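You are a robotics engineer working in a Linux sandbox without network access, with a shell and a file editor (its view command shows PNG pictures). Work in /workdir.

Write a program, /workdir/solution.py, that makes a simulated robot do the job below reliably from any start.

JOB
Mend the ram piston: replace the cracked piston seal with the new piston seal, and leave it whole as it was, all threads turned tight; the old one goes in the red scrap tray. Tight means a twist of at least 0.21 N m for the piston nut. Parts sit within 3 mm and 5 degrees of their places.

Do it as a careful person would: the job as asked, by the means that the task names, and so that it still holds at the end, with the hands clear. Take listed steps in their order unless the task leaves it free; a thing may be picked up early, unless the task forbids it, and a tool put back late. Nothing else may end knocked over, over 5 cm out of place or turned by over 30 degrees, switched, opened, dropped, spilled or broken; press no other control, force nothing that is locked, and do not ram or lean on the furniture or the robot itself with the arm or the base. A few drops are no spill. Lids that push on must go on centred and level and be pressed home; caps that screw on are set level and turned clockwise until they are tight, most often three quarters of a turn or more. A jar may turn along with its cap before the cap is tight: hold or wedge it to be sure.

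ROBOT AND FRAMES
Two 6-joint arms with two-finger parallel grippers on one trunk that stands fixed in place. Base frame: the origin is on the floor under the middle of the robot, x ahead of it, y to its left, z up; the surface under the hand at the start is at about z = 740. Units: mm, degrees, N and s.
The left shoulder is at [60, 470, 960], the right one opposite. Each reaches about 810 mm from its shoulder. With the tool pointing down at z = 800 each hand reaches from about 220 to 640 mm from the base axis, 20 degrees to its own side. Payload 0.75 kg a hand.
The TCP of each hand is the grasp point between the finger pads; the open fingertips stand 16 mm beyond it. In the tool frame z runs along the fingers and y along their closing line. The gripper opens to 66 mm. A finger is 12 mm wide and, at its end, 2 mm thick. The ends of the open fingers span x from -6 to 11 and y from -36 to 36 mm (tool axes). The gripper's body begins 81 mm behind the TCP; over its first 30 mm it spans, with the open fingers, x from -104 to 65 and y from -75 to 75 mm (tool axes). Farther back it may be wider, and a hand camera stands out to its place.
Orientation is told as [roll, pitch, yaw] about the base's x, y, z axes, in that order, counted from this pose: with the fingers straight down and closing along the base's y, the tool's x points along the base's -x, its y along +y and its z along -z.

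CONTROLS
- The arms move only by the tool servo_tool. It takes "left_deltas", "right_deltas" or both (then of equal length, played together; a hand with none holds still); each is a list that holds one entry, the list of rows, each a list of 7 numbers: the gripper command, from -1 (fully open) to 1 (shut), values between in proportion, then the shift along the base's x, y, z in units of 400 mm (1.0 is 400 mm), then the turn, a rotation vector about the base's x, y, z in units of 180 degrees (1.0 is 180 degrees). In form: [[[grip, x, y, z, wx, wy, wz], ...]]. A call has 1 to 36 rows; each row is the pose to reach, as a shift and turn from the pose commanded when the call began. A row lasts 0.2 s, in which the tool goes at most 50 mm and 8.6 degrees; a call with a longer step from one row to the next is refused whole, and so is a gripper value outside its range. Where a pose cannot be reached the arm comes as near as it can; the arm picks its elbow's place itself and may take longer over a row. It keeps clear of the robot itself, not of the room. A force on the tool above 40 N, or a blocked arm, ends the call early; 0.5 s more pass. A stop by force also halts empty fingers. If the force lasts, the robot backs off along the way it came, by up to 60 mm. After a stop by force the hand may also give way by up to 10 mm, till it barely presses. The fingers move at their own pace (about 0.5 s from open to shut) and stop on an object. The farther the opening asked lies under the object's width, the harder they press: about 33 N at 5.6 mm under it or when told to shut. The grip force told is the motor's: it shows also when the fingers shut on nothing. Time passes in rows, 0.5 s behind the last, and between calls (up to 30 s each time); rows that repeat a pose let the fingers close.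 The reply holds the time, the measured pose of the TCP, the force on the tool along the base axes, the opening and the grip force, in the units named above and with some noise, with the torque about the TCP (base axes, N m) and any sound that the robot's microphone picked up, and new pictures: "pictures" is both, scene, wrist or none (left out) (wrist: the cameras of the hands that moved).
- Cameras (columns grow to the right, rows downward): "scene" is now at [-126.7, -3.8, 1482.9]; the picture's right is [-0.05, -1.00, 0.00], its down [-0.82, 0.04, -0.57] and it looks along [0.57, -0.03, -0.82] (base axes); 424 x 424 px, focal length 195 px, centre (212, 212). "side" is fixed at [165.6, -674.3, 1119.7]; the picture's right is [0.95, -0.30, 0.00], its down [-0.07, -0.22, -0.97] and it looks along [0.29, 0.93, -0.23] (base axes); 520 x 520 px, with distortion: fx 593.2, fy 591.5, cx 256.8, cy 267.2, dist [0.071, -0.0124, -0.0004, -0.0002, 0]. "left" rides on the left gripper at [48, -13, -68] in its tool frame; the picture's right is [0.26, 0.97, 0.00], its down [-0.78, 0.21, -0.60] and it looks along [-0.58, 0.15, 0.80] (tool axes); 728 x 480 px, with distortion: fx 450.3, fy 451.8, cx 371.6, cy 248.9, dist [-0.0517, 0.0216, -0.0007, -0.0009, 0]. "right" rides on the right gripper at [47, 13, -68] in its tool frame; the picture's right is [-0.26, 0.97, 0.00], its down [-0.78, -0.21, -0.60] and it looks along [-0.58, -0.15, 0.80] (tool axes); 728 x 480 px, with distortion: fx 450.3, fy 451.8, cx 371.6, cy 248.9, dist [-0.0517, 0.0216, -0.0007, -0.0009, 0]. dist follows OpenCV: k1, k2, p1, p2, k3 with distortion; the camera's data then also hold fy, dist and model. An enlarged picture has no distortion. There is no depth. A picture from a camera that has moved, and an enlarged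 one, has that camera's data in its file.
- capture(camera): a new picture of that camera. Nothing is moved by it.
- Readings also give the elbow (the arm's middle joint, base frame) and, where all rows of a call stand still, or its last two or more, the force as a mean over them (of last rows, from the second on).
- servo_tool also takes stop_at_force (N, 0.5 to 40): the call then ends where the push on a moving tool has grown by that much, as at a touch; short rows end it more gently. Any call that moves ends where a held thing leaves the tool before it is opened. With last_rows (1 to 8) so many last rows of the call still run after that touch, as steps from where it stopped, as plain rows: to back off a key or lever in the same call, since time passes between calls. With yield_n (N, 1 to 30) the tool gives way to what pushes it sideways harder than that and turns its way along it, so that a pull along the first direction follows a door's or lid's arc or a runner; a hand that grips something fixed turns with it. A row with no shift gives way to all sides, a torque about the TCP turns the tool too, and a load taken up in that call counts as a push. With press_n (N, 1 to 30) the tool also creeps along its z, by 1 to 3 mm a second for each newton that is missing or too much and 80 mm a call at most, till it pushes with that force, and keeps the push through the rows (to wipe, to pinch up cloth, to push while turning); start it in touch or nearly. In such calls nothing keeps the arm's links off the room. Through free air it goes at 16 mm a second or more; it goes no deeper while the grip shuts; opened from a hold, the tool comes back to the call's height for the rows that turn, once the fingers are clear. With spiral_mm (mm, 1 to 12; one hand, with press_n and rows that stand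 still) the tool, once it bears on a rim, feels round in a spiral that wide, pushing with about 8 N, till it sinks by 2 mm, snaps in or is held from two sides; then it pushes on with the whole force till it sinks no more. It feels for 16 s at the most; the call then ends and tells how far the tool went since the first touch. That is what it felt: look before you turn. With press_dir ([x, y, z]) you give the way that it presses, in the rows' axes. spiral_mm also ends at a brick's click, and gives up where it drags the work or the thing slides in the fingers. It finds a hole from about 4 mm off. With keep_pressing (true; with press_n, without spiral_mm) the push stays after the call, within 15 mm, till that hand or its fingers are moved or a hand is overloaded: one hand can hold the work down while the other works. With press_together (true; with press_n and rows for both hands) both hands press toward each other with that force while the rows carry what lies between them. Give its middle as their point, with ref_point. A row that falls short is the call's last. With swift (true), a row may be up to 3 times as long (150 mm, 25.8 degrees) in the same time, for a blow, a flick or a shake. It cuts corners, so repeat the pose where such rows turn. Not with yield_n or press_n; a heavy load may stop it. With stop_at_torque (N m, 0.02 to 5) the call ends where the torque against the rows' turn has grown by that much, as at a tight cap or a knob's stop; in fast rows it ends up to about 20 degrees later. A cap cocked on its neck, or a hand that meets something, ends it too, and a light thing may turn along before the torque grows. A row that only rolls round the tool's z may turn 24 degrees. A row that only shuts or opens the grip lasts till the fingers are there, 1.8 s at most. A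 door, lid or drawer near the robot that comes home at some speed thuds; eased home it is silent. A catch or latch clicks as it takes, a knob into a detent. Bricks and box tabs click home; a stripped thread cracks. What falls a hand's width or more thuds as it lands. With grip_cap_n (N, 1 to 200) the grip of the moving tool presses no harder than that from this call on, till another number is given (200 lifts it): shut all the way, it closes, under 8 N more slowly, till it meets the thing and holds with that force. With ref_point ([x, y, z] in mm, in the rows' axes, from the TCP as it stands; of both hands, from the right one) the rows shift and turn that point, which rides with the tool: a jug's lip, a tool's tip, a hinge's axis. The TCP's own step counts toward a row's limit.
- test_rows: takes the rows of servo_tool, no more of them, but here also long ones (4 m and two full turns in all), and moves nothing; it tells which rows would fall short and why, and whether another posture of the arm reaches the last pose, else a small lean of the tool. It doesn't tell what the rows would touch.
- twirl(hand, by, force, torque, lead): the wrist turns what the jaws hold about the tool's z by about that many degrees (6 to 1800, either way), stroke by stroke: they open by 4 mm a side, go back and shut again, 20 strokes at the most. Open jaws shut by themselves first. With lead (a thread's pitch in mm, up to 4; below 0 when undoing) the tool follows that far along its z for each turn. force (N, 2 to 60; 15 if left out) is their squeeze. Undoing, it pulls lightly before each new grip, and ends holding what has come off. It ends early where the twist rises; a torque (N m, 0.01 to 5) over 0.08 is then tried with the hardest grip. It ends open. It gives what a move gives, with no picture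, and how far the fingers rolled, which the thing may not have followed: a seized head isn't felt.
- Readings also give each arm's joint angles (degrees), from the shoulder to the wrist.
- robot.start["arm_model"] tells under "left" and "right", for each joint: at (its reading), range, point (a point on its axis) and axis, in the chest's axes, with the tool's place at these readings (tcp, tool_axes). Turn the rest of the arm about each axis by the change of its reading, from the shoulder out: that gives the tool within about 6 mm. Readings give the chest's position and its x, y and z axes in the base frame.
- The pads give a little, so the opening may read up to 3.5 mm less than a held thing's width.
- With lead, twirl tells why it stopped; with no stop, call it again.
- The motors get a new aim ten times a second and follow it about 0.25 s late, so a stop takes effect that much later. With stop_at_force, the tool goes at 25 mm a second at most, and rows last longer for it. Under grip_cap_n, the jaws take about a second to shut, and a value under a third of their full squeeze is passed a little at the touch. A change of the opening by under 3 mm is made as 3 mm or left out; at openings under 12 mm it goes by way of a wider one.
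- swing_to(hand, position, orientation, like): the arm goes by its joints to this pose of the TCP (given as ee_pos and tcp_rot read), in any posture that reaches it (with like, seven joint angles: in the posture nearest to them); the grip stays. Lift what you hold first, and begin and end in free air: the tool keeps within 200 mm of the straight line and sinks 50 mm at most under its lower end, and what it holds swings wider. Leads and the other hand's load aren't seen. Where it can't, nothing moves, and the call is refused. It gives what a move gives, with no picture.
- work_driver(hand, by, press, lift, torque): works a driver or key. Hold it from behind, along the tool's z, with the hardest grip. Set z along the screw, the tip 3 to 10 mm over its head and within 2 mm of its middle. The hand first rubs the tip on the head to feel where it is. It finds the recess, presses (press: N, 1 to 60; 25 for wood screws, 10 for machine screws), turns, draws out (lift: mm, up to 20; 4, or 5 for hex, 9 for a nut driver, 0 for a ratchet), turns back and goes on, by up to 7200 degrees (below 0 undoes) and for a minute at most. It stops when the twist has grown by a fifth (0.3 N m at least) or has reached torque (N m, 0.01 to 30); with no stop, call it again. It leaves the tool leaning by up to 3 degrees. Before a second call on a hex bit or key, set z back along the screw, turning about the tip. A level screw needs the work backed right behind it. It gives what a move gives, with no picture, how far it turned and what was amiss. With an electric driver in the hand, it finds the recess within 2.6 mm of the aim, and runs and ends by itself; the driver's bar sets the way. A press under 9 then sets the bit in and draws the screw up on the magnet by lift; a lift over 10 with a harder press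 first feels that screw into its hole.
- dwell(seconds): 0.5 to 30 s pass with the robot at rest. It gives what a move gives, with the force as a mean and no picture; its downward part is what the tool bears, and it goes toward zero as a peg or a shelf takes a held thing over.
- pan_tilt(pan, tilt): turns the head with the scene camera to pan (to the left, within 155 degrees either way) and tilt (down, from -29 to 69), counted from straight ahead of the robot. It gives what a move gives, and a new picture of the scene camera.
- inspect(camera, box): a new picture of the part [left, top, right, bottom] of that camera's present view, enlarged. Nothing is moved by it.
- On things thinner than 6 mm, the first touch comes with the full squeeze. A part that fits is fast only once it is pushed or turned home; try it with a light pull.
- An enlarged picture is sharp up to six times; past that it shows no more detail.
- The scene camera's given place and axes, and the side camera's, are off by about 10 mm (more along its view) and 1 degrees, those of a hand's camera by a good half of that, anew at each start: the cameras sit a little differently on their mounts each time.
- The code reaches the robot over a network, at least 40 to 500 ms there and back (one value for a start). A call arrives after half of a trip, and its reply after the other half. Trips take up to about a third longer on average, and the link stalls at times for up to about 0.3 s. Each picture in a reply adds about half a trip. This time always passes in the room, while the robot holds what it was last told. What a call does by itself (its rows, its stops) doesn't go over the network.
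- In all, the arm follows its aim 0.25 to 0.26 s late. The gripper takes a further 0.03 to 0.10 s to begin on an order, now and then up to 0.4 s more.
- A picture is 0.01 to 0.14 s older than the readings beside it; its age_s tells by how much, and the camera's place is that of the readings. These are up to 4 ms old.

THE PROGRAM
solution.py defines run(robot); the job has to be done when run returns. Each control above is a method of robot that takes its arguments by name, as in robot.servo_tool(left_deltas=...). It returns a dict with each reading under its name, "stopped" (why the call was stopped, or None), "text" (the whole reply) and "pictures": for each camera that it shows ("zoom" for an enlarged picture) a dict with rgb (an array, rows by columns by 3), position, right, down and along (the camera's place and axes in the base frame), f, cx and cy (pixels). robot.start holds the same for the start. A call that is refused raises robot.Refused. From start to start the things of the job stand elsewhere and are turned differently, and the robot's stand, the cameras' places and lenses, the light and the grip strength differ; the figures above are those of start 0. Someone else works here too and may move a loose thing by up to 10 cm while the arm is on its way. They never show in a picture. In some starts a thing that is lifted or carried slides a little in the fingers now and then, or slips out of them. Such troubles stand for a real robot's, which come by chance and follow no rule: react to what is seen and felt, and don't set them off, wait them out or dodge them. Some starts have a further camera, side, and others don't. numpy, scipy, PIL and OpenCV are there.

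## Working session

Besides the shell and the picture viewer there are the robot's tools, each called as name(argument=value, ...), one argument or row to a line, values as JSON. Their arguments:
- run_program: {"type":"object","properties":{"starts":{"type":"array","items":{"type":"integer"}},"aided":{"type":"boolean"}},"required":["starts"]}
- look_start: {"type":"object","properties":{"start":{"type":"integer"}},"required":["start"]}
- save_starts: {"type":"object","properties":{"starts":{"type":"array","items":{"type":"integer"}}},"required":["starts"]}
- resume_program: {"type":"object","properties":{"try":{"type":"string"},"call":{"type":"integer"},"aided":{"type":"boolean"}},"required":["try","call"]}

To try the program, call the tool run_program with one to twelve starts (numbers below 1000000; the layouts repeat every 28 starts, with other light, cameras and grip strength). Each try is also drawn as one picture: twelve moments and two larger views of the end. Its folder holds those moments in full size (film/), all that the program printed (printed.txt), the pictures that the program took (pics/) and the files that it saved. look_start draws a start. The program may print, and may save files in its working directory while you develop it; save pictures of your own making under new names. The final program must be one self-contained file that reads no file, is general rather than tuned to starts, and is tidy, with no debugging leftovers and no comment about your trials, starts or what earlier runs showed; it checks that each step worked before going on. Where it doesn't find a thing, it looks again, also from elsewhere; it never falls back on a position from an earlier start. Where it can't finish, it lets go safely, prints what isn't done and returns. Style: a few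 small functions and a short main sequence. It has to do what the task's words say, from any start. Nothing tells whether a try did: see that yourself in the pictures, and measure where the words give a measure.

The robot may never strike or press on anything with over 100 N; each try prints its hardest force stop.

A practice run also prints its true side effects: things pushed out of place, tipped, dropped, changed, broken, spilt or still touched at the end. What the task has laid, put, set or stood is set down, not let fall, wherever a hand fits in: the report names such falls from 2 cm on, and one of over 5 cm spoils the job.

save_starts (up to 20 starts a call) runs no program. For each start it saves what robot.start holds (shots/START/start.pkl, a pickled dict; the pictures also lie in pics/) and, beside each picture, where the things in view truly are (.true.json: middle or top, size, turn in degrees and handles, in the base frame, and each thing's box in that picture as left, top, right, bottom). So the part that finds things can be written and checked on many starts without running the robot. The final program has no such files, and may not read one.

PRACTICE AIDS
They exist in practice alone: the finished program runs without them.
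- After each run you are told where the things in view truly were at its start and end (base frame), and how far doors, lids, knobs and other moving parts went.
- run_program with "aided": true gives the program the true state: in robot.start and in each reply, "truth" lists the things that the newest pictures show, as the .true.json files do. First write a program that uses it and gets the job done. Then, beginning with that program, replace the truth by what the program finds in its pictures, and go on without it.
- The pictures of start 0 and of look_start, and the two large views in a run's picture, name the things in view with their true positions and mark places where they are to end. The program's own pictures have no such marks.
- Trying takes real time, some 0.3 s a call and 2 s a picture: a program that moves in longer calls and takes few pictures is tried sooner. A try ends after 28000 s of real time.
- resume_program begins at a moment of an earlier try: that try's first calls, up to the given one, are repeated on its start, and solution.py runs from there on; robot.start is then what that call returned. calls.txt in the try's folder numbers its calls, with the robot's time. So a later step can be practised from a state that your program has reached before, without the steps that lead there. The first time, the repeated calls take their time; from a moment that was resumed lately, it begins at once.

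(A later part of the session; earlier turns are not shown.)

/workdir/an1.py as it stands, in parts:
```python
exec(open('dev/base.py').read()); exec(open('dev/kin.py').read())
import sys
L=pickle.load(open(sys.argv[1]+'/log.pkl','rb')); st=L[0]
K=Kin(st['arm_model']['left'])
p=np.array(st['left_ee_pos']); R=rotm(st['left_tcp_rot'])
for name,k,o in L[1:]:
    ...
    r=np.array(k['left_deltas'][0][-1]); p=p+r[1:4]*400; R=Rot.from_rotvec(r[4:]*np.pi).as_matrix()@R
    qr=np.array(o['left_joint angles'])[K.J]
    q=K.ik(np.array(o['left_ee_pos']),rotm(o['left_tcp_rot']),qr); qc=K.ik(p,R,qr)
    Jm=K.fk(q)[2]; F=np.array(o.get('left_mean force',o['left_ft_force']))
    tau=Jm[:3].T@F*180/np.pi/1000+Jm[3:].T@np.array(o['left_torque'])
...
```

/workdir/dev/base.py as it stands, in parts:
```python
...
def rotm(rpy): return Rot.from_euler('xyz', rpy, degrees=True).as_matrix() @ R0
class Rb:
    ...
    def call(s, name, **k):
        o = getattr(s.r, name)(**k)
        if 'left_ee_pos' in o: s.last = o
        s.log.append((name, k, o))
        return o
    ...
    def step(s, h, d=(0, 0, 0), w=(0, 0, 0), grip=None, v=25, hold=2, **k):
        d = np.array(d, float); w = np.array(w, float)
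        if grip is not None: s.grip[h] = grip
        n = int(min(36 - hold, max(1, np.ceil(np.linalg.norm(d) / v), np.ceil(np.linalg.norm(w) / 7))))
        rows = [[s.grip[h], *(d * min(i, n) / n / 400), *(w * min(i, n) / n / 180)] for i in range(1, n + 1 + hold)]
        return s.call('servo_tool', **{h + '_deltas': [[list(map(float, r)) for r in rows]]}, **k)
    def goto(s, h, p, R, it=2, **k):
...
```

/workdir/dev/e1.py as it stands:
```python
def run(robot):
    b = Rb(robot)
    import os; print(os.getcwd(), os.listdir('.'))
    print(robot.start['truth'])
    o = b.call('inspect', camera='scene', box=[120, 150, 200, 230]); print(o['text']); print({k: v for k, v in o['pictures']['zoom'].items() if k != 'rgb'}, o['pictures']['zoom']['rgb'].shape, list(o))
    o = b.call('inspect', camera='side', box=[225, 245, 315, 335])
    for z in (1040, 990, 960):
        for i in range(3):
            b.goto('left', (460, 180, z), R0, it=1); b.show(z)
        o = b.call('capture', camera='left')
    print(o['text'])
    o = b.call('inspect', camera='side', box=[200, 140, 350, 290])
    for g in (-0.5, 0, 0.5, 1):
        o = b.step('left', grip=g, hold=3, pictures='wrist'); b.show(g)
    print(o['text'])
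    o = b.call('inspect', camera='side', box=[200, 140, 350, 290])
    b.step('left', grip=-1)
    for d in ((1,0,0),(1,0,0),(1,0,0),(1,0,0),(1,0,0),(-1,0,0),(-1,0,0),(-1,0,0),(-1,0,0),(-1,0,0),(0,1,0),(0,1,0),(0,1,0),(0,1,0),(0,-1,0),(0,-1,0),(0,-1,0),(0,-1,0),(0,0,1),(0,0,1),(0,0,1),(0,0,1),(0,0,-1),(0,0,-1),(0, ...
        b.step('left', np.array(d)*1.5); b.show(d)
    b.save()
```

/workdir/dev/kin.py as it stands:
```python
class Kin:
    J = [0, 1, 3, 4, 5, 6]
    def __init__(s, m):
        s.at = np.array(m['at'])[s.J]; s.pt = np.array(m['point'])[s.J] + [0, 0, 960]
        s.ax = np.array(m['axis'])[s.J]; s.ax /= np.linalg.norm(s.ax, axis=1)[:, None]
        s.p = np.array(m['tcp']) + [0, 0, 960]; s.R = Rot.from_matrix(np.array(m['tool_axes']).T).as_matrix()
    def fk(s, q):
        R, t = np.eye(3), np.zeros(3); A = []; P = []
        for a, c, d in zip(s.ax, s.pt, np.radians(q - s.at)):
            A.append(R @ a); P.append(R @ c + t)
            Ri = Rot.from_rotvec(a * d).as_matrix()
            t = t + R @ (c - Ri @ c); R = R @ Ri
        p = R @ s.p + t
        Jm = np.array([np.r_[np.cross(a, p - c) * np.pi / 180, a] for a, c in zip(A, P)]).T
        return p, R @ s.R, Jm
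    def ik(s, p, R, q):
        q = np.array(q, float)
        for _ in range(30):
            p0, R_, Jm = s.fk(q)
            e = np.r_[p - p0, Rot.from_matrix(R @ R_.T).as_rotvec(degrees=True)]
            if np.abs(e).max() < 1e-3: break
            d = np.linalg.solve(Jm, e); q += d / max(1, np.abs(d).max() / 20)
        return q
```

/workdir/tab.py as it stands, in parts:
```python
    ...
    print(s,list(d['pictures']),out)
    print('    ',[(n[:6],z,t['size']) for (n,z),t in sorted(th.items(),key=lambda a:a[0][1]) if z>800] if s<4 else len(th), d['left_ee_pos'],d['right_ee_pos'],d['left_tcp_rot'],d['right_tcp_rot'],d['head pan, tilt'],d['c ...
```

View /workdir/pics/a.png

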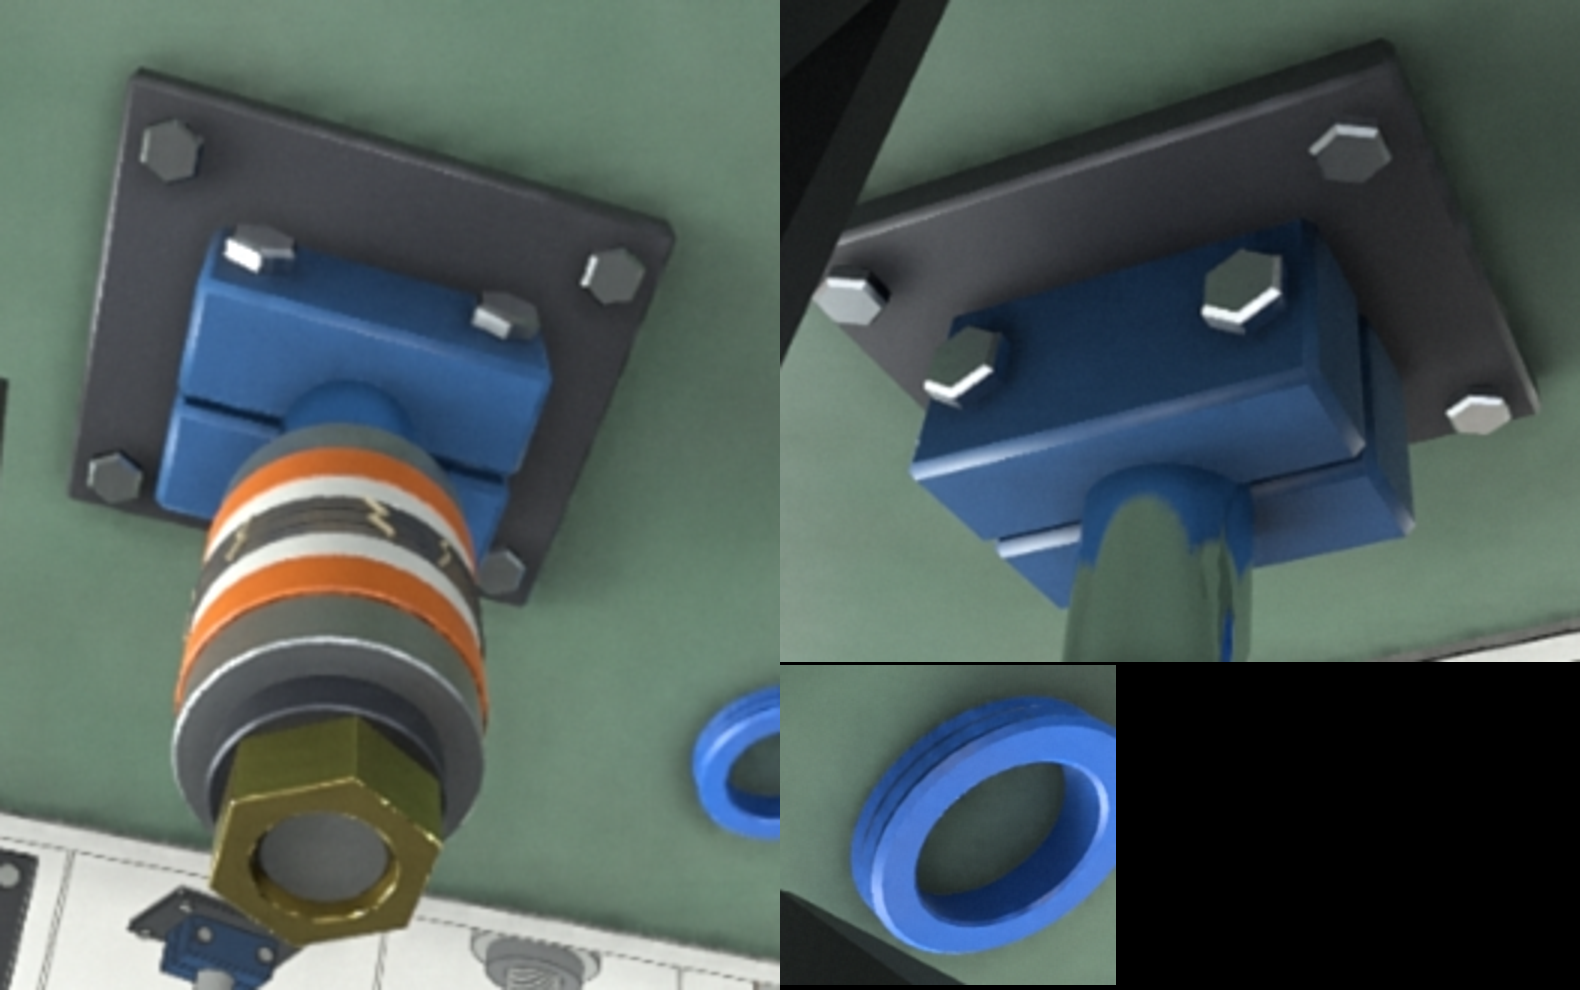

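```bash
cd /workdir; cat > dev/vis.py <<'E'
def rv(w): return Rot.from_rotvec(w, degrees=True).as_matrix()
def frame(R=np.eye(3), p=(0, 0, 0)):
    T = np.eye(4); T[:3, :3] = R; T[:3, 3] = p; return T
def put(T, P): return np.asarray(P, float) @ T[:3, :3].T + T[:3, 3]
def twist(x): return frame(rv(x[3:6]), x[:3])
inv = np.linalg.inv
class View:
    def __init__(s, pic):
        s.rgb = pic['rgb']; s.h, s.w = s.rgb.shape[:2]
        s.T = frame(Rot.from_matrix(np.array([pic['right'], pic['down'], pic['along']]).T).as_matrix(), pic['position'])
        s.f = np.array([pic['f'], pic.get('fy', pic['f'])]); s.c = np.array([pic['cx'], pic['cy']]) - PIX
        s.k = np.array(pic.get('dist', np.zeros(5)), float)
        img = cv2.GaussianBlur(s.rgb.astype(np.float32), (0, 0), 0.7)
        L = np.log(img + 14)
        s.feat = np.dstack([L.mean(2), 2 * (L[..., 0] - L[..., 1]), 2 * (L[..., 2] - L[..., 1])]).astype(np.float32)
    def project(s, P):
        x, y = P[..., 0] / np.maximum(P[..., 2], 1), P[..., 1] / np.maximum(P[..., 2], 1)
        k1, k2, p1, p2, k3 = s.k; r = np.minimum(x * x + y * y, 2); g = 1 + r * (k1 + r * (k2 + r * k3))
        return np.stack([x * g + 2 * p1 * x * y + p2 * (r + 2 * x * x), y * g + p1 * (r + 2 * y * y) + 2 * p2 * x * y], -1) * s.f + s.c
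    def rays(s, uv):
        K = np.array([[s.f[0], 0, s.c[0]], [0, s.f[1], s.c[1]], [0, 0, 1]])
        xy = cv2.undistortPoints(np.array(uv, float).reshape(-1, 1, 2), K, s.k)[:, 0]
        return np.c_[xy, np.ones(len(xy))]
    def inside(s, uv, m=3): return (uv[..., 0] > m) & (uv[..., 0] < s.w - 1 - m) & (uv[..., 1] > m) & (uv[..., 1] < s.h - 1 - m)
    def sample(s, img, uv):
        uv = uv.astype(np.float32)
        return cv2.remap(img, uv[..., 0], uv[..., 1], cv2.INTER_LINEAR, borderMode=cv2.BORDER_REPLICATE)
PIX = 0.5
def ngon(r, n=48, turn=0):
    a = np.radians(turn) + np.arange(n) * 2 * np.pi / n
    return r * np.c_[np.cos(a), np.sin(a)]
def rect(a, b): return np.array([[a, b], [-a, b], [-a, -b], [a, -b]], float)
def hidden(P, eye, solids):
    out = np.zeros(len(P), bool); d = eye - P
    for poly, z0, z1 in solids:
        e = np.roll(poly, -1, 0) - poly; n = np.c_[e[:, 1], -e[:, 0], 0 * e[:, 0]]; n /= np.linalg.norm(n, axis=1)[:, None]
        N = np.r_[n, [[0, 0, 1], [0, 0, -1]]]; c = np.r_[(n[:, :2] * poly).sum(1), z1, -z0] - 0.15
        a = d @ N.T; t = (c - P @ N.T) / np.where(np.abs(a) < 1e-9, 1e-9, a)
        out |= np.maximum(np.where(a < 0, t, 0).max(1), 0) < np.minimum(np.where(a >= 0, t, 1).min(1), 1)
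    return out
def rim(poly, z, gap=3.):
    e = np.roll(poly, -1, 0) - poly; P = []; T = []
    for p, d in zip(poly, e):
        L = np.linalg.norm(d); n = 1 if len(poly) > 8 else int(round(L / gap))
        u = np.array([0.5]) if n == 1 else np.linspace(2 / L, 1 - 2 / L, n)
        P.append(p + u[:, None] * d); T.append(np.tile(d / L, (n, 1)))
    P = np.vstack(P); T = np.vstack(T)
    return np.c_[P, np.full(len(P), z)], np.c_[T, np.zeros(len(T))]
def find_edges(v, P, T, reach):
    uv = v.project(P); t = v.project(P + 0.2 * T) - uv; t /= np.linalg.norm(t, axis=1)[:, None] + 1e-9
    n = np.c_[-t[:, 1], t[:, 0]]; s = np.arange(-reach - 1.5, reach + 1.6, 0.5)
    prof = sum(v.sample(v.feat, uv[:, None] + s[None, :, None] * n[:, None] + k * t[:, None]) for k in (-1.5, 0, 1.5)) / 3
    g = np.linalg.norm(prof[:, 4:] - prof[:, :-4], axis=2); s = s[2:-2]
    peak = (g[:, 1:-1] >= g[:, :-2]) & (g[:, 1:-1] > g[:, 2:])
    score = peak * g[:, 1:-1] / (g[:, 1:-1] + 0.25) * np.exp(-(s[1:-1] / reach) ** 2)
    j = score.argmax(1) + 1; i = np.arange(len(j)); a, b, c = g[i, j - 1], g[i, j], g[i, j + 1]
    off = s[j] + 0.25 * (a - c) / np.minimum(a - 2 * b + c, -1e-6)
    w = (score.max(1) > 0) * np.clip((b - 0.04) / 0.15, 0, 1) * v.inside(uv)
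    return uv + np.clip(off, -reach, reach)[:, None] * n, n, w
E
cat > cal1.py <<'E'
exec(open('dev/base.py').read()); exec(open('dev/vis.py').read()); exec(open('dev/kin.py').read())
from scipy.optimize import least_squares
G=dict(pa=50.,pb=62.,pz=8.,pa0=50.,pb0=62.,ca=28.,cb=38.,cz=48.,r_or=25.,r_w=24.5,r_e=23.7,r_wa=17.8,r_n=17.0,r_b=24.)
def model(G,eye):
    S=[(rect(G['pa'],G['pb']),0,G['pz']),(rect(G['ca'],G['cb']),G['pz'],G['cz']),(ngon(15),48,85),(ngon(24),85,97),(ngon(G['r_or']),97,107),(ngon(24.5),107,114),(ngon(25.3),114,126),(ngon(24.5),126,133),(ngon(G['r_or']),133,143),(ngon(G['r_e']),143,154),(ngon(G['r_wa']),154,162),(ngon(G['r_n'],6,30),162,176)]
    E=[rim(S[0][0],G['pz']),rim(rect(G['pa0'],G['pb0']),0),rim(S[1][0],G['cz']),rim(S[1][0],G['pz']),rim(S[4][0],97+G.get('dz',0)),rim(S[4][0],107+G.get('dz',0)),rim(S[8][0],133+G.get('dz',0)),rim(S[8][0],143+G.get('dz',0)),rim(S[9][0],154+G.get('dze',0)),rim(S[11][0],176+G.get('dzn',0))]
    P=np.vstack([e[0] for e in E]); T=np.vstack([e[1] for e in E]); I=np.concatenate([[i]*len(e[0]) for i,e in enumerate(E)])
    return S,P,T,I
def fingers(v):
    m=np.zeros((v.h,v.w),np.uint8)
    cv2.fillPoly(m,[np.array([(0,148),(258,118),(256,175),(112,480),(0,480)]),np.array([(560,195),(728,305),(728,480),(595,480),(532,240)])],1)
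    return m.astype(np.float32)
def match(v,C,G,reach):
    eye=inv(C)[:3,3]; S,P,T,I=model(G,eye); Pc=put(C,P)
    uv=v.project(Pc); ok=~hidden(P,eye,S)&v.inside(uv)&(v.sample(v.mask,uv[None])[0]<0.5)
    tg,n,w=find_edges(v,Pc[ok],T[ok]@C[:3,:3].T,reach)
    return np.where(ok)[0],tg,n,w,P
def fit(v,C,G,reaches=(12,8,6,4,3,2.5,2)):
    for reach in reaches:
        idx,tg,n,w,P=match(v,C,G,reach); P=P[idx]
        r=least_squares(lambda x:np.r_[((v.project(put(C@twist(x),P))-tg)*n).sum(1)*w,x*0.05],np.zeros(6),loss='cauchy',f_scale=reach/4)
        C=C@twist(r.x)
    return C,np.mean(np.abs(r.fun[:-6])<0.7)
def coarse(v,C):
    hsv=cv2.cvtColor(v.rgb,cv2.COLOR_RGB2HSV); H,S_,V=[hsv[...,i].astype(int) for i in range(3)]
    maps={'o':(H>5)&(H<18)&(S_>130),'b':(H>100)&(H<118)&(S_>110),'y':(H>18)&(H<35)&(S_>90),'g':(H>55)&(H<85)&(S_>25)}
    maps['d']=~(maps['o']|maps['b']|maps['y']|maps['g'])&(V<130)
    eye=inv(C)[:3,3]; S=model(G,eye)[0]
    pts={'o':np.r_[rim(ngon(25),102)[0],rim(ngon(25),138)[0]],'b':np.r_[rim(rect(25,35),48)[0],rim(rect(28,38),15)[0]],'y':rim(ngon(14),176)[0],'d':rim(rect(47,59),8)[0],'g':rim(rect(54,66),0)[0]}
    d=np.stack(np.meshgrid(np.arange(-60,61,2),np.arange(-60,61,2)),-1).reshape(-1,2); sc=0
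    for k,P in pts.items():
        P=P[~hidden(P,eye,S)]; uv=v.project(put(C,P))[None]+d[:,None]
        sc=sc+(v.sample(maps[k].astype(np.float32),uv)*v.inside(uv)+0.5*~v.inside(uv)).sum(1)
    b=d[sc.argmax()]; c=put(C,[0,0,100]); r0=c/np.linalg.norm(c); r1=v.rays(v.project(c)+b)[0]; r1/=np.linalg.norm(r1)
    return frame(rv(np.degrees(np.cross(r0,r1))))@C
def draw(v,C,G):
    idx,tg,n,w,P=match(v,C,G,2); im=cv2.resize(v.rgb,None,fx=2,fy=2)
    for p in v.project(put(C,P[idx])): cv2.circle(im,tuple(((p*2+.5)*16).astype(int)),20,(255,0,255),-1,cv2.LINE_AA,4)
    return im
if __name__=='__main__':
    L=pickle.load(open('runs/005_start0/log.pkl','rb')); W=frame(p=(460,180,740)); D=[]
    for name,k,o in L[1:]:
        if name=='servo_tool': last=o
        if name=='capture' and k['camera']=='left':
            v=View(o['pictures']['left']); v.mask=fingers(v); C=coarse(v,inv(v.T)@W); C,q=fit(v,C,G); D.append([v,C,last])
    keys=['pa','pb','pz','pa0','pb0','ca','cb','cz','r_e','r_n']
    use=[0,1,2,3,6,7,8,11,12,15,16]
    for it in range(4):
        M=[match(D[i][0],D[i][1],G,3) for i in use]
        def res(x):
            g=dict(G); g.update(zip(keys,x[:len(keys)])); P=model(g,None)[1]; out=[]
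            if len(P)!=len(M[0][4]): return np.full(sum(len(m[0]) for m in M),1e3)
            for j,i in enumerate(use):
                idx,tg,n,w,_=M[j]; out.append(((D[i][0].project(put(D[i][1]@twist(x[len(keys)+6*j:][:6]),P[idx]))-tg)*n).sum(1)*w)
            return np.concatenate(out)
        r=least_squares(res,np.r_[[G[k] for k in keys],np.zeros(6*len(use))],loss='cauchy',f_scale=0.7,max_nfev=15)
        G.update(zip(keys,r.x[:len(keys)])); print({k:round(float(G[k]),2) for k in keys},np.median(np.abs(r.fun)))
        for d in D: d[1],q=fit(d[0],d[1],G,(6,4,3,2)); d.append(q)
    for v,C,o,*q in D:
        Tt=frame(rotm(o['left_tcp_rot']),o['left_ee_pos']); X=inv(Tt)@v.T
        true=W@inv(C)@inv(X)
        print(np.array(o['left_ee_pos']),np.array(o['left_tcp_rot']),'dp',true[:3,3]-Tt[:3,3],'dr',Rot.from_matrix(true[:3,:3]@Tt[:3,:3].T).as_rotvec(degrees=True),round(q[-1],2))
    ims=[draw(D[i][0],D[i][1],G)[0:700,450:1100] for i in (2,4,6,16)]
    cv2.imwrite('pics/a.png',np.vstack([np.hstack(ims[:2]),np.hstack(ims[2:])])[...,::-1])
    pickle.dump([(d[1],d[0].T,d[2]) for d in D],open('cal1.pkl','wb'))
E
time python3 cal1.py
```

```text
Traceback (most recent call last):
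  File "/workdir/cal1.py", line 45, in <module>
    v=View(o['pictures']['left']); v.mask=fingers(v); C=coarse(v,inv(v.T)@W); C,q=fit(v,C,G); D.append([v,C,last])
                                                        ~~~~~~^^^^^^^^^^^^^^
  File "/workdir/cal1.py", line 33, in coarse
    sc=sc+(v.sample(maps[k].astype(np.float32),uv)*v.inside(uv)+0.5*~v.inside(uv)).sum(1)
           ~~~~~~~~^^^^^^^^^^^^^^^^^^^^^^^^^^^^^^^
  File "<string>", line 27, in sample
cv2.error: OpenCV(4.12.0) /io/opencv/modules/imgproc/src/imgwarp.cpp:1703: error: (-215:Assertion failed) !_map1.empty() in function 'remap'


real	0m5.055s
user	0m3.342s
sys	0m0.586s
```

```bash
cd /workdir; sed -i 's/        P=P\[~hidden(P,eye,S)\]; uv=/        P=P[~hidden(P,eye,S)]\n        if not len(P): continue\n        uv=/' cal1.py; time python3 cal1.py
```

```text
{'pa': 50.25, 'pb': 62.08, 'pz': 7.84, 'pa0': 49.91, 'pb0': 61.79, 'ca': 27.86, 'cb': 37.7, 'cz': 47.78, 'r_e': 23.69, 'r_n': 17.17} 0.32913372653106454
{'pa': 50.25, 'pb': 62.08, 'pz': 7.84, 'pa0': 49.91, 'pb0': 61.79, 'ca': 27.86, 'cb': 37.7, 'cz': 47.78, 'r_e': 23.69, 'r_n': 17.17} 0.34866583390159833
{'pa': 50.25, 'pb': 62.08, 'pz': 7.84, 'pa0': 49.91, 'pb0': 61.79, 'ca': 27.86, 'cb': 37.7, 'cz': 47.78, 'r_e': 23.69, 'r_n': 17.17} 0.3383818752462902
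{'pa': 50.25, 'pb': 62.08, 'pz': 7.84, 'pa0': 49.91, 'pb0': 61.79, 'ca': 27.86, 'cb': 37.7, 'cz': 47.78, 'r_e': 23.69, 'r_n': 17.17} 0.3387413271069719
[ 329.8  180.8 1038. ] [0.1 0.  0.1] dp [ -3.7  -14.16  -3.01] dr [-0.39 -3.48  0.9 ] 0.77
[330.  179.8 958. ] [0.3 0.2 0.1] dp [ -2.76 -13.99  -2.68] dr [-0.47 -3.46  0.54] 0.77
[379.5 179.  988.4] [ 0.1  0.  -0.3] dp [ -2.71 -13.6   -1.61] dr [-0.16 -3.38  0.69] 0.78
[422.3 180.7 991.1] [-0.2 -0.1  0.3] dp [  7.16 -10.56   1.57] dr [-0.65 -0.49  1.09] 0.73
[459.2 178.9 990.2] [ 0.2  0.  -0.3] dp [  0.48 -11.69  -3.  ] dr [ 0.02 -2.5  -0.91] 0.76
[463.6 181.7 989. ] [  0.   -0.1 -35.9] dp [-3.51 -3.43 13.82] dr [-1.44 -0.63 -2.81] 0.74
[400.4 224.3 990.1] [  0.    0.2 -35.9] dp [ -6.72 -11.94  -0.7 ] dr [ 0.26 -3.71  0.79] 0.79
[348.4 259.8 992.1] [  0.1  -0.5 -36.2] dp [ -8.14 -10.94  -1.92] dr [ 0.03 -4.04  0.76] 0.8
[350.4 261.2 900.2] [ -0.2  -0.3 -35.6] dp [ -3.63 -10.69   0.83] dr [ 0.   -1.96 -0.12] 0.65
[350.  262.3 827.9] [  0.    0.4 -35.9] dp [  0.58 -13.21  -2.96] dr [ 0.45 -1.72 -0.13] 0.92
[429.  319.4 828.2] [ -0.2  -0.2 -80. ] dp [ 7.64 -3.89  2.75] dr [ 0.45  4.2  -1.53] 0.65
[442.5 321.5 899.9] [  0.1   0.3 -80.2] dp [-6.72 -9.86 -0.18] dr [ 2.27 -2.9   0.29] 0.76
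[452.  299.8 991.8] [  0.3  -0.3 -79.9] dp [-5.41 -8.06 -1.48] dr [ 1.38 -2.87  0.42] 0.63
[460.6 178.1 992.9] [  0.4  -0.2 -80. ] dp [-2.27 -0.14  0.57] dr [-5.25  0.15 -5.83] 0.8
[460.4 176.8 982.3] [ 0.8  0.1 49.9] dp [ 4.44 -8.61 -0.05] dr [-1.12 -2.25 -2.16] 0.57
[421.  100.7 989.6] [ 0.2 -0.2 50.2] dp [  1.59 -12.06  -1.11] dr [-0.54 -3.3   1.  ] 0.72
[463.3 181.5 985.3] [ 0.  20.4  0.2] dp [ -1.81 -11.45  -5.89] dr [ 0.62 -3.1   1.53] 0.81
[470.9 177.5 984.2] [ 0.  22.  -0.4] dp [ 5.97 -2.37 -0.85] dr [-1.44 -1.02  1.77] 0.87
real	0m13.070s
user	0m12.970s
sys	0m0.457s
```

View /workdir/pics/a.png

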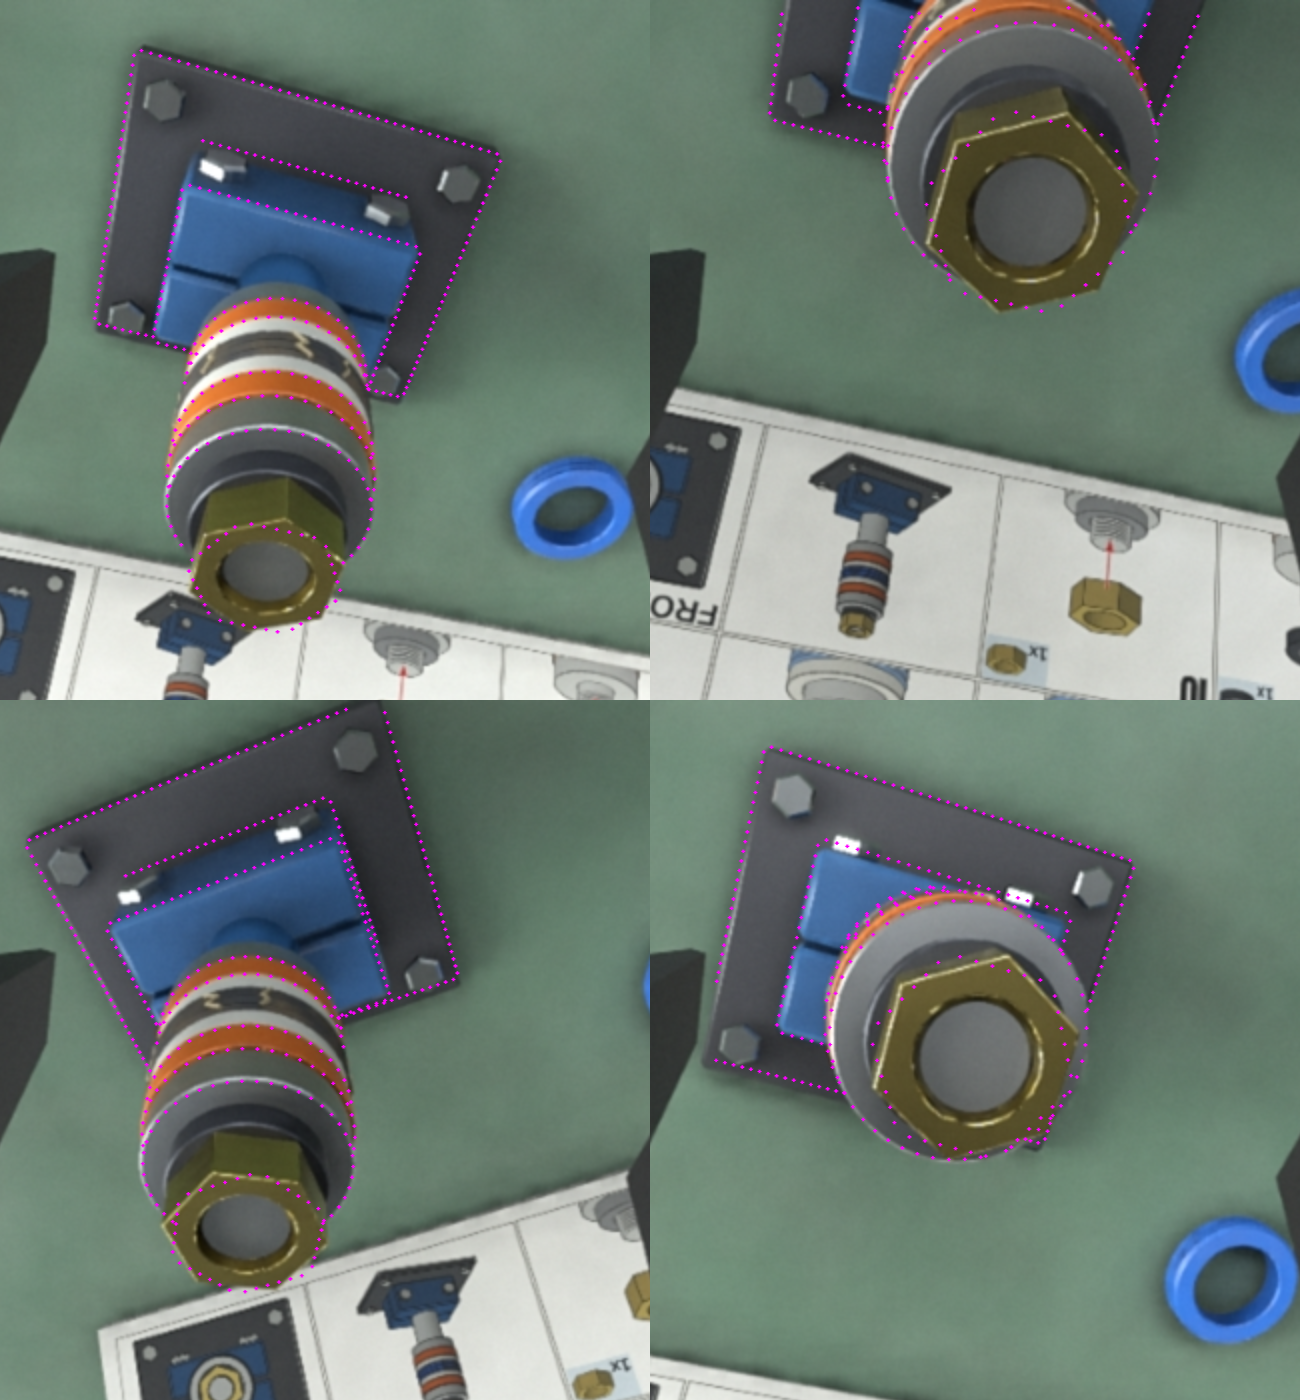

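```bash
cd /workdir; python3 - <<'E'
s=open('dev/vis.py').read()
s=s.replace("def rim(poly, z, gap=3.):","def rim(poly, z, n=None):\n    n = n or {4: 30, 6: 7}.get(len(poly), 1)").replace("L = np.linalg.norm(d); n = 1 if len(poly) > 8 else int(round(L / gap))","L = np.linalg.norm(d)")
open('dev/vis.py','w').write(s)
s=open('cal1.py').read()
s=s.replace("ngon(G['r_n'],6,30)","ngon(G['r_n'],6,0)").replace("for it in range(4):","for it in range(7):").replace("G,3) for i in use","G,(6,6,4,4,3,2,2)[it]) for i in use").replace("f_scale=0.7,max","f_scale=(2,2,1,1,.7,.5,.5)[it],max").replace("(6,4,3,2))","(8,6,4,3,2))")
s=s.replace("keys=['pa','pb','pz','pa0','pb0','ca','cb','cz','r_e','r_n']","G.update(dz=0,dze=0,dzn=0,cz0=8); keys=['pa','pb','pz','pa0','pb0','ca','cb','cz','r_e','r_n','dz','dze','cz0']").replace("rim(S[1][0],G['pz'])","rim(S[1][0],G.get('cz0',8))").replace("(rect(G['ca'],G['cb']),G['pz'],G['cz'])","(rect(G['ca'],G['cb']),8,G['cz'])")
open('cal1.py','w').write(s)
E
time python3 cal1.py
```

```text
{'pa': 51.48, 'pb': 61.93, 'pz': 8.57, 'pa0': 50.11, 'pb0': 61.3, 'ca': 27.38, 'cb': 38.03, 'cz': 45.65, 'r_e': 23.91, 'r_n': 17.19, 'dz': 0.04, 'dze': 0.18, 'cz0': 11.78} 0.5050430083197689
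{'pa': 51.37, 'pb': 61.53, 'pz': 9.8, 'pa0': 746.92, 'pb0': 718.46, 'ca': 27.01, 'cb': 37.94, 'cz': 45.46, 'r_e': 23.75, 'r_n': 17.11, 'dz': 0.96, 'dze': 0.36, 'cz0': 14.02} 0.3294230379248753
{'pa': 51.32, 'pb': 61.44, 'pz': 10.14, 'pa0': 8492.07, 'pb0': -10247.53, 'ca': 26.94, 'cb': 37.9, 'cz': 45.72, 'r_e': 23.64, 'r_n': 17.09, 'dz': 1.23, 'dze': 0.44, 'cz0': 14.24} 0.3014399303717282
{'pa': 51.24, 'pb': 61.35, 'pz': 10.52, 'pa0': 19706.53, 'pb0': 85320.07, 'ca': 26.9, 'cb': 37.84, 'cz': 46.06, 'r_e': 23.43, 'r_n': 17.07, 'dz': 1.53, 'dze': 0.87, 'cz0': 14.61} 0.2994017156151828
{'pa': 51.21, 'pb': 61.32, 'pz': 10.66, 'pa0': 349352.43, 'pb0': 614681.49, 'ca': 26.9, 'cb': 37.81, 'cz': 46.25, 'r_e': 23.27, 'r_n': 17.09, 'dz': 1.68, 'dze': 1.14, 'cz0': 14.71} 0.26889232835146215
{'pa': 51.19, 'pb': 61.3, 'pz': 10.63, 'pa0': 13667898.43, 'pb0': 32898024.87, 'ca': 26.9, 'cb': 37.8, 'cz': 46.31, 'r_e': 23.19, 'r_n': 17.07, 'dz': 1.78, 'dze': 1.22, 'cz0': 14.68} 0.24142848008800222
{'pa': 51.18, 'pb': 61.29, 'pz': 10.64, 'pa0': 155454830.5, 'pb0': -339513575.03, 'ca': 26.9, 'cb': 37.79, 'cz': 46.34, 'r_e': 23.18, 'r_n': 17.07, 'dz': 1.8, 'dze': 1.23, 'cz0': 14.7} 0.24288646474112519
[ 329.8  180.8 1038. ] [0.1 0.  0.1] dp [  0.62 -14.02  -2.49] dr [-0.38 -2.68  0.93] 0.84
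[330.  179.8 958. ] [0.3 0.2 0.1] dp [  0.99 -13.83  -1.67] dr [-0.46 -2.57  0.61] 0.82
[379.5 179.  988.4] [ 0.1  0.  -0.3] dp [  0.4  -13.15  -1.56] dr [-0.2  -2.63  0.69] 0.85
[422.3 180.7 991.1] [-0.2 -0.1  0.3] dp [  0.61 -13.01  -1.53] dr [ 0.03 -2.65  0.74] 0.85
[459.2 178.9 990.2] [ 0.2  0.  -0.3] dp [  0.28 -12.24  -1.92] dr [ 0.13 -2.71  0.41] 0.8
[463.6 181.7 989. ] [  0.   -0.1 -35.9] dp [-1.29 -3.39  4.48] dr [-1.72 -1.83  0.34] 0.76
[400.4 224.3 990.1] [  0.    0.2 -35.9] dp [ -3.53 -12.63  -1.16] dr [ 0.33 -2.94  0.76] 0.82
[348.4 259.8 992.1] [  0.1  -0.5 -36.2] dp [ -2.87 -12.1   -1.86] dr [ 0.09 -2.96  0.59] 0.82
[350.4 261.2 900.2] [ -0.2  -0.3 -35.6] dp [ -3.37 -11.7   -0.05] dr [-0.1  -2.93  0.06] 0.78
[350.  262.3 827.9] [  0.    0.4 -35.9] dp [ -2.3  -12.54   0.75] dr [-0.16 -2.19 -0.27] 0.92
[429.  319.4 828.2] [ -0.2  -0.2 -80. ] dp [-6.02 -6.27  0.84] dr [ 0.04 -2.45 -0.4 ] 0.9
[442.5 321.5 899.9] [  0.1   0.3 -80.2] dp [-6.79 -8.09 -0.01] dr [ 1.12 -3.28  0.2 ] 0.72
[452.  299.8 991.8] [  0.3  -0.3 -79.9] dp [-6.26 -8.89 -2.87] dr [ 1.06 -3.31  0.65] 0.73
[460.6 178.1 992.9] [  0.4  -0.2 -80. ] dp [-4.94 -8.86  0.4 ] dr [ 0.5  -1.04  0.85] 0.78
[460.4 176.8 982.3] [ 0.8  0.1 49.9] dp [ 4.39 -8.37 -1.62] dr [-0.38 -2.63  0.55] 0.77
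[421.  100.7 989.6] [ 0.2 -0.2 50.2] dp [ 3.81 -9.53 -1.97] dr [-0.68 -2.56  1.01] 0.83
[463.3 181.5 985.3] [ 0.  20.4  0.2] dp [ -0.7  -12.01  -6.79] dr [ 0.82 -2.52  1.49] 0.79
[470.9 177.5 984.2] [ 0.  22.  -0.4] dp [  3.33   1.09 -10.34] dr [-2.64 -0.97  2.  ] 0.8
real	0m30.486s
user	0m32.680s
sys	0m0.387s
```

View /workdir/pics/a.png

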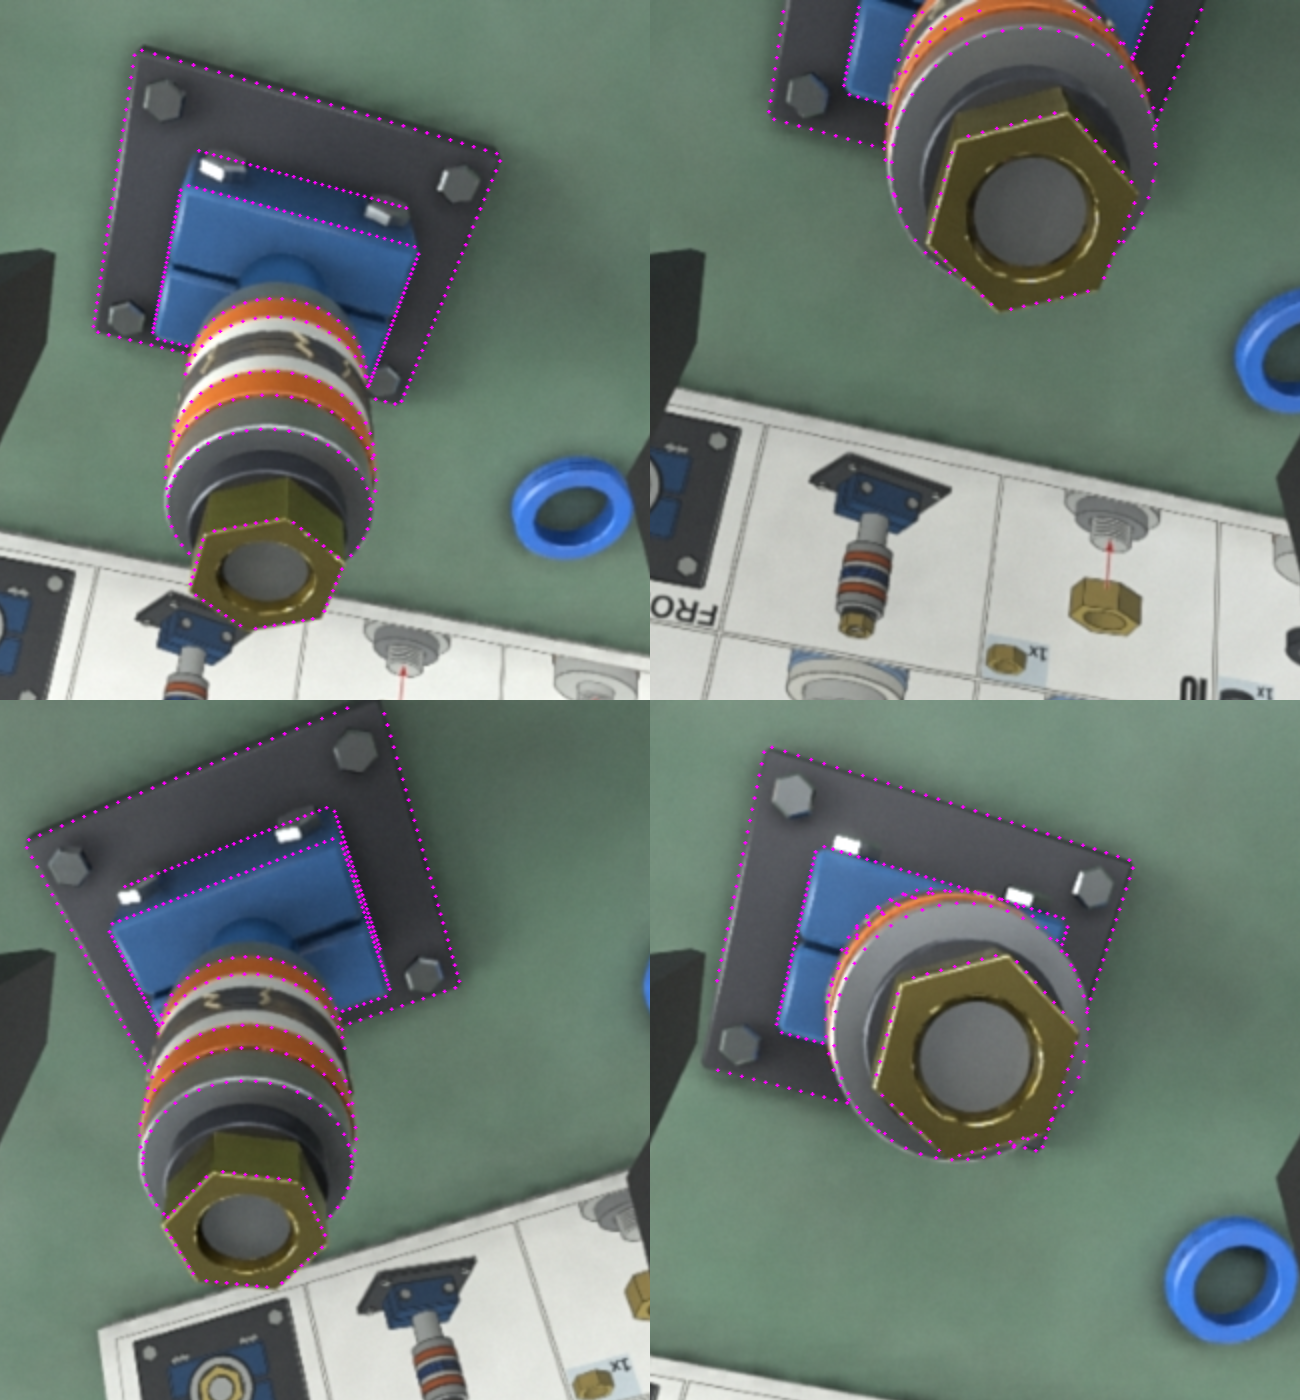

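```bash
cd /workdir; cat > cal2.py <<'E'
exec(open('cal1.py').read().split("if __name__")[0])
G=dict(pa=51.7,pb=61.8,pz=9.6,pa0=52.,pb0=62.,ca=27.,cb=38.,cz=44.,r_or=25.,r_w=24.5,r_e=23.4,r_wa=17.8,r_n=17.1,r_b=24.,cz0=10)
L=pickle.load(open('runs/005_start0/log.pkl','rb')); W=frame(p=(460,180,740)); D=[]; K=Kin(L[0]['arm_model']['left'])
old=pickle.load(open('cal1.pkl','rb'))
for name,k,o in L[1:]:
    if name=='servo_tool': last=o
    if name=='capture' and k['camera']=='left':
        v=View(o['pictures']['left']); v.mask=fingers(v); C=old[len(D)][0]; Tt=frame(rotm(last['left_tcp_rot']),last['left_ee_pos'])
        X=inv(Tt)@v.T
        if not D: X0=X; print(X0)
        Tt=v.T@inv(X0)
        q=K.ik(Tt[:3,3],Tt[:3,:3],np.array(last['left_joint angles'])[K.J]); D.append([v,C,last,q])
def pred(x,q):
    p,R,_=K.fk(q+x[:6]); return inv(frame(R,p)@X0@twist(x[6:12]))@twist(np.r_[x[12:15],0,0,0])@W
use=[0,1,2,3,6,7,8,11,12,15,16]
def r0(x): return np.concatenate([(put(pred(x,D[i][3]),[[0,0,0],[0,0,176],[50,50,0]])-put(D[i][1],[[0,0,0],[0,0,176],[50,50,0]])).ravel() for i in use]+[x[:6]*.05,x[6:9]*.05,x[9:12]*.5,x[12:]*.05])
x=least_squares(r0,np.zeros(15)).x; print(x)
keys=['pa','pb','pz','pa0','pb0','ca','cb','cz','r_e','r_n','r_or','cz0']
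dq=np.zeros((len(D),6))
for it,reach in enumerate((6,5,4,3,2.5,2,2)):
    M=[match(D[i][0],pred(x,D[i][3]+dq[i]),G,reach) for i in range(len(D))]
    def one(i,g_P,x,d):
        idx,tg,n,w,_=M[i]; return np.r_[((D[i][0].project(put(pred(x,D[i][3]+d),g_P[idx]))-tg)*n).sum(1)*w,d*8]
    def res(y):
        g=dict(G); g.update(zip(keys,y[:len(keys)])); P=model(g,None)[1]; x=y[len(keys):][:15]; d=y[len(keys)+15:].reshape(-1,6)
        return np.concatenate([one(i,P,x,d[i]) for i in range(len(D))]+[x[:6]*.2,x[6:9]*.1,x[9:12]*1,x[12:]*.1,(y[:len(keys)]-[G[k] for k in keys])*.5])
    r=least_squares(res,np.r_[[G[k] for k in keys],x,dq.ravel()],loss='soft_l1',f_scale=reach/6,max_nfev=8)
    G.update(zip(keys,r.x[:len(keys)])); x=r.x[len(keys):][:15]; dq=r.x[len(keys)+15:].reshape(-1,6)
    print({k:round(float(G[k]),2) for k in keys},np.median(np.abs(r.fun)))
print(x)
for i,d in enumerate(D): print(d[3],dq[i],np.array(d[2]['left_ft_force']),np.median(np.abs(one(i,model(G,None)[1],x,dq[i]))).round(2))
ims=[draw(D[i][0],pred(x,D[i][3]+dq[i]),G) for i in (2,9,10,5)]
ims=[ims[0][0:480,450:1100],ims[1][480:960,300:950],ims[2][440:920,350:1000],ims[3][:480,450:1100]]
cv2.imwrite('pics/a.png',np.vstack([np.hstack(ims[:2]),np.hstack(ims[2:])])[...,::-1])
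E
time python3 cal2.py
```

```text
[[  0.26  -0.78  -0.58  47.02]
 [  0.97   0.21   0.15 -12.6 ]
 [  0.    -0.6    0.8  -67.62]
 [  0.     0.     0.     1.  ]]
[ 0.6   0.26  0.12 -1.61 -2.99  1.65 -7.75 -0.65  3.87  0.29  0.36  0.33 10.61  0.14 -4.41]
{'pa': 51.89, 'pb': 61.97, 'pz': 8.12, 'pa0': 51.57, 'pb0': 61.32, 'ca': 26.97, 'cb': 38.03, 'cz': 43.79, 'r_e': 23.73, 'r_n': 17.14, 'r_or': 25.02, 'cz0': 11.0} 0.5038530903704467
{'pa': 51.84, 'pb': 61.97, 'pz': 7.92, 'pa0': 51.57, 'pb0': 61.32, 'ca': 27.02, 'cb': 38.09, 'cz': 43.77, 'r_e': 23.81, 'r_n': 17.11, 'r_or': 25.0, 'cz0': 11.21} 0.3994915427068965
{'pa': 51.85, 'pb': 62.08, 'pz': 7.5, 'pa0': 51.57, 'pb0': 61.32, 'ca': 27.18, 'cb': 38.22, 'cz': 43.64, 'r_e': 23.88, 'r_n': 17.11, 'r_or': 25.04, 'cz0': 11.51} 0.3381573959169231
{'pa': 51.9, 'pb': 62.15, 'pz': 7.36, 'pa0': 51.57, 'pb0': 61.32, 'ca': 27.25, 'cb': 38.26, 'cz': 43.56, 'r_e': 23.96, 'r_n': 17.15, 'r_or': 25.09, 'cz0': 11.39} 0.31932370805031485
{'pa': 51.93, 'pb': 62.2, 'pz': 7.23, 'pa0': 51.57, 'pb0': 61.32, 'ca': 27.27, 'cb': 38.29, 'cz': 43.48, 'r_e': 24.0, 'r_n': 17.18, 'r_or': 25.13, 'cz0': 11.27} 0.3007084301188111
{'pa': 51.96, 'pb': 62.22, 'pz': 7.19, 'pa0': 51.57, 'pb0': 61.32, 'ca': 27.29, 'cb': 38.31, 'cz': 43.47, 'r_e': 24.04, 'r_n': 17.22, 'r_or': 25.16, 'cz0': 11.24} 0.28031388458755824
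{'pa': 51.96, 'pb': 62.23, 'pz': 7.15, 'pa0': 51.57, 'pb0': 61.32, 'ca': 27.3, 'cb': 38.31, 'cz': 43.44, 'r_e': 24.06, 'r_n': 17.25, 'r_or': 25.17, 'cz0': 11.21} 0.28266017125943443
[ 0.45  0.59 -0.31 -1.61 -2.84  1.25 -7.34 -1.98  3.98  0.43  0.39  0.2  12.38  0.19 -7.32]
[47.02  7.08 85.33 -0.03 87.69 47.08] [-0.04 -0.02  0.03  0.07  0.05  0.04] [-1.2  3.9 -0.5] 0.3
[47.13  9.97 97.02 -0.04 73.42 47.2 ] [ 0.06 -0.01  0.06 -0.   -0.01  0.23] [0.3 1.2 0.3] 0.29
[42.38 15.19 83.6  -0.1  81.29 42.05] [-0.03 -0.    0.    0.09  0.06  0.  ] [-3.9  3.6 -1.9] 0.23
[38.57 21.21 74.05  0.05 84.54 38.79] [ 0.03  0.05 -0.05  0.02  0.    0.03] [-3.2  2.3 -0.1] 0.27
[36.19 28.3  62.9  -0.19 88.9  35.88] [ 0.01  0.02 -0.01 -0.01 -0.04 -0.05] [-6.7  4.8 -1.4] 0.32
[35.57 28.51 62.71 -0.11 88.63 -0.36] [ 0.05  0.03 -0.04 -0.05  0.01  0.02] [-1.3 -0.1 -0.5] 0.32
[35.82 12.83 86.68 -0.12 80.68 -0.17] [ 0.03 -0.01 -0.06  0.02  0.16  0.09] [ 5.5 -3.5  1. ] 0.3
[ 36.09   0.68 102.36  -0.19  76.48  -0.15] [-0.08 -0.05  0.17  0.14 -0.03 -0.01] [ 2.7 -1.9  0.9] 0.31
[ 35.62   7.2  112.86   0.13  59.61  -0.14] [-0.05 -0.09  0.27  0.07 -0.2   0.  ] [ 0.  -0.5  2.1] 0.29
[ 35.66  15.76 117.29  -0.22  47.13  -0.14] [-0.07  0.12  0.    0.04  0.02 -0.  ] [0.3 0.7 1.1] 0.19
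[ 22.01  21.59 107.52   0.26  50.78 -58.24] [-0.45 -0.09 -0.01  0.43  0.3  -0.69] [-4.3  1.2 -0.2] 0.31
[ 21.3   16.22  99.8   -0.47  63.82 -58.79] [ 0.03 -0.02  0.02 -0.22 -0.01  0.09] [ 1.2 -0.1 -0.9] 0.26
[ 23.37  13.75  85.05   0.01  80.57 -56.64] [ 0.04 -0.    0.04 -0.1  -0.06 -0.04] [ 3.4 -0.4 -0.9] 0.32
[ 36.12  28.09  62.69  -0.32  88.66 -43.99] [ 0.04  0.12 -0.04 -0.06 -0.05 -0.  ] [-3.3  2.2 -0.4] 0.37
[36.2  29.5  62.33  0.12 89.02 86.08] [ 0.09 -0.01  0.02 -0.1  -0.13 -0.02] [ 8.6 -5.9  1.6] 0.23
[45.73 34.26 52.9  -0.08 93.06 95.84] [ 0.01  0.   -0.11  0.01 -0.    0.  ] [-7.3  8.4 -2.3] 0.28
[ 31.41  46.15  34.67  11.68 116.3   35.11] [-0.06  0.29 -0.51 -0.09  0.07 -0.02] [ 4.5 -3.5  1.4] 0.27
[ 31.07  55.08  18.92  13.53 125.21  36.64] [-0.02 -0.02  0.01 -0.45  0.01 -0.37] [ 7.4 -4.3  0. ] 0.32
real	0m57.881s
user	1m0.170s
sys	0m0.378s
```

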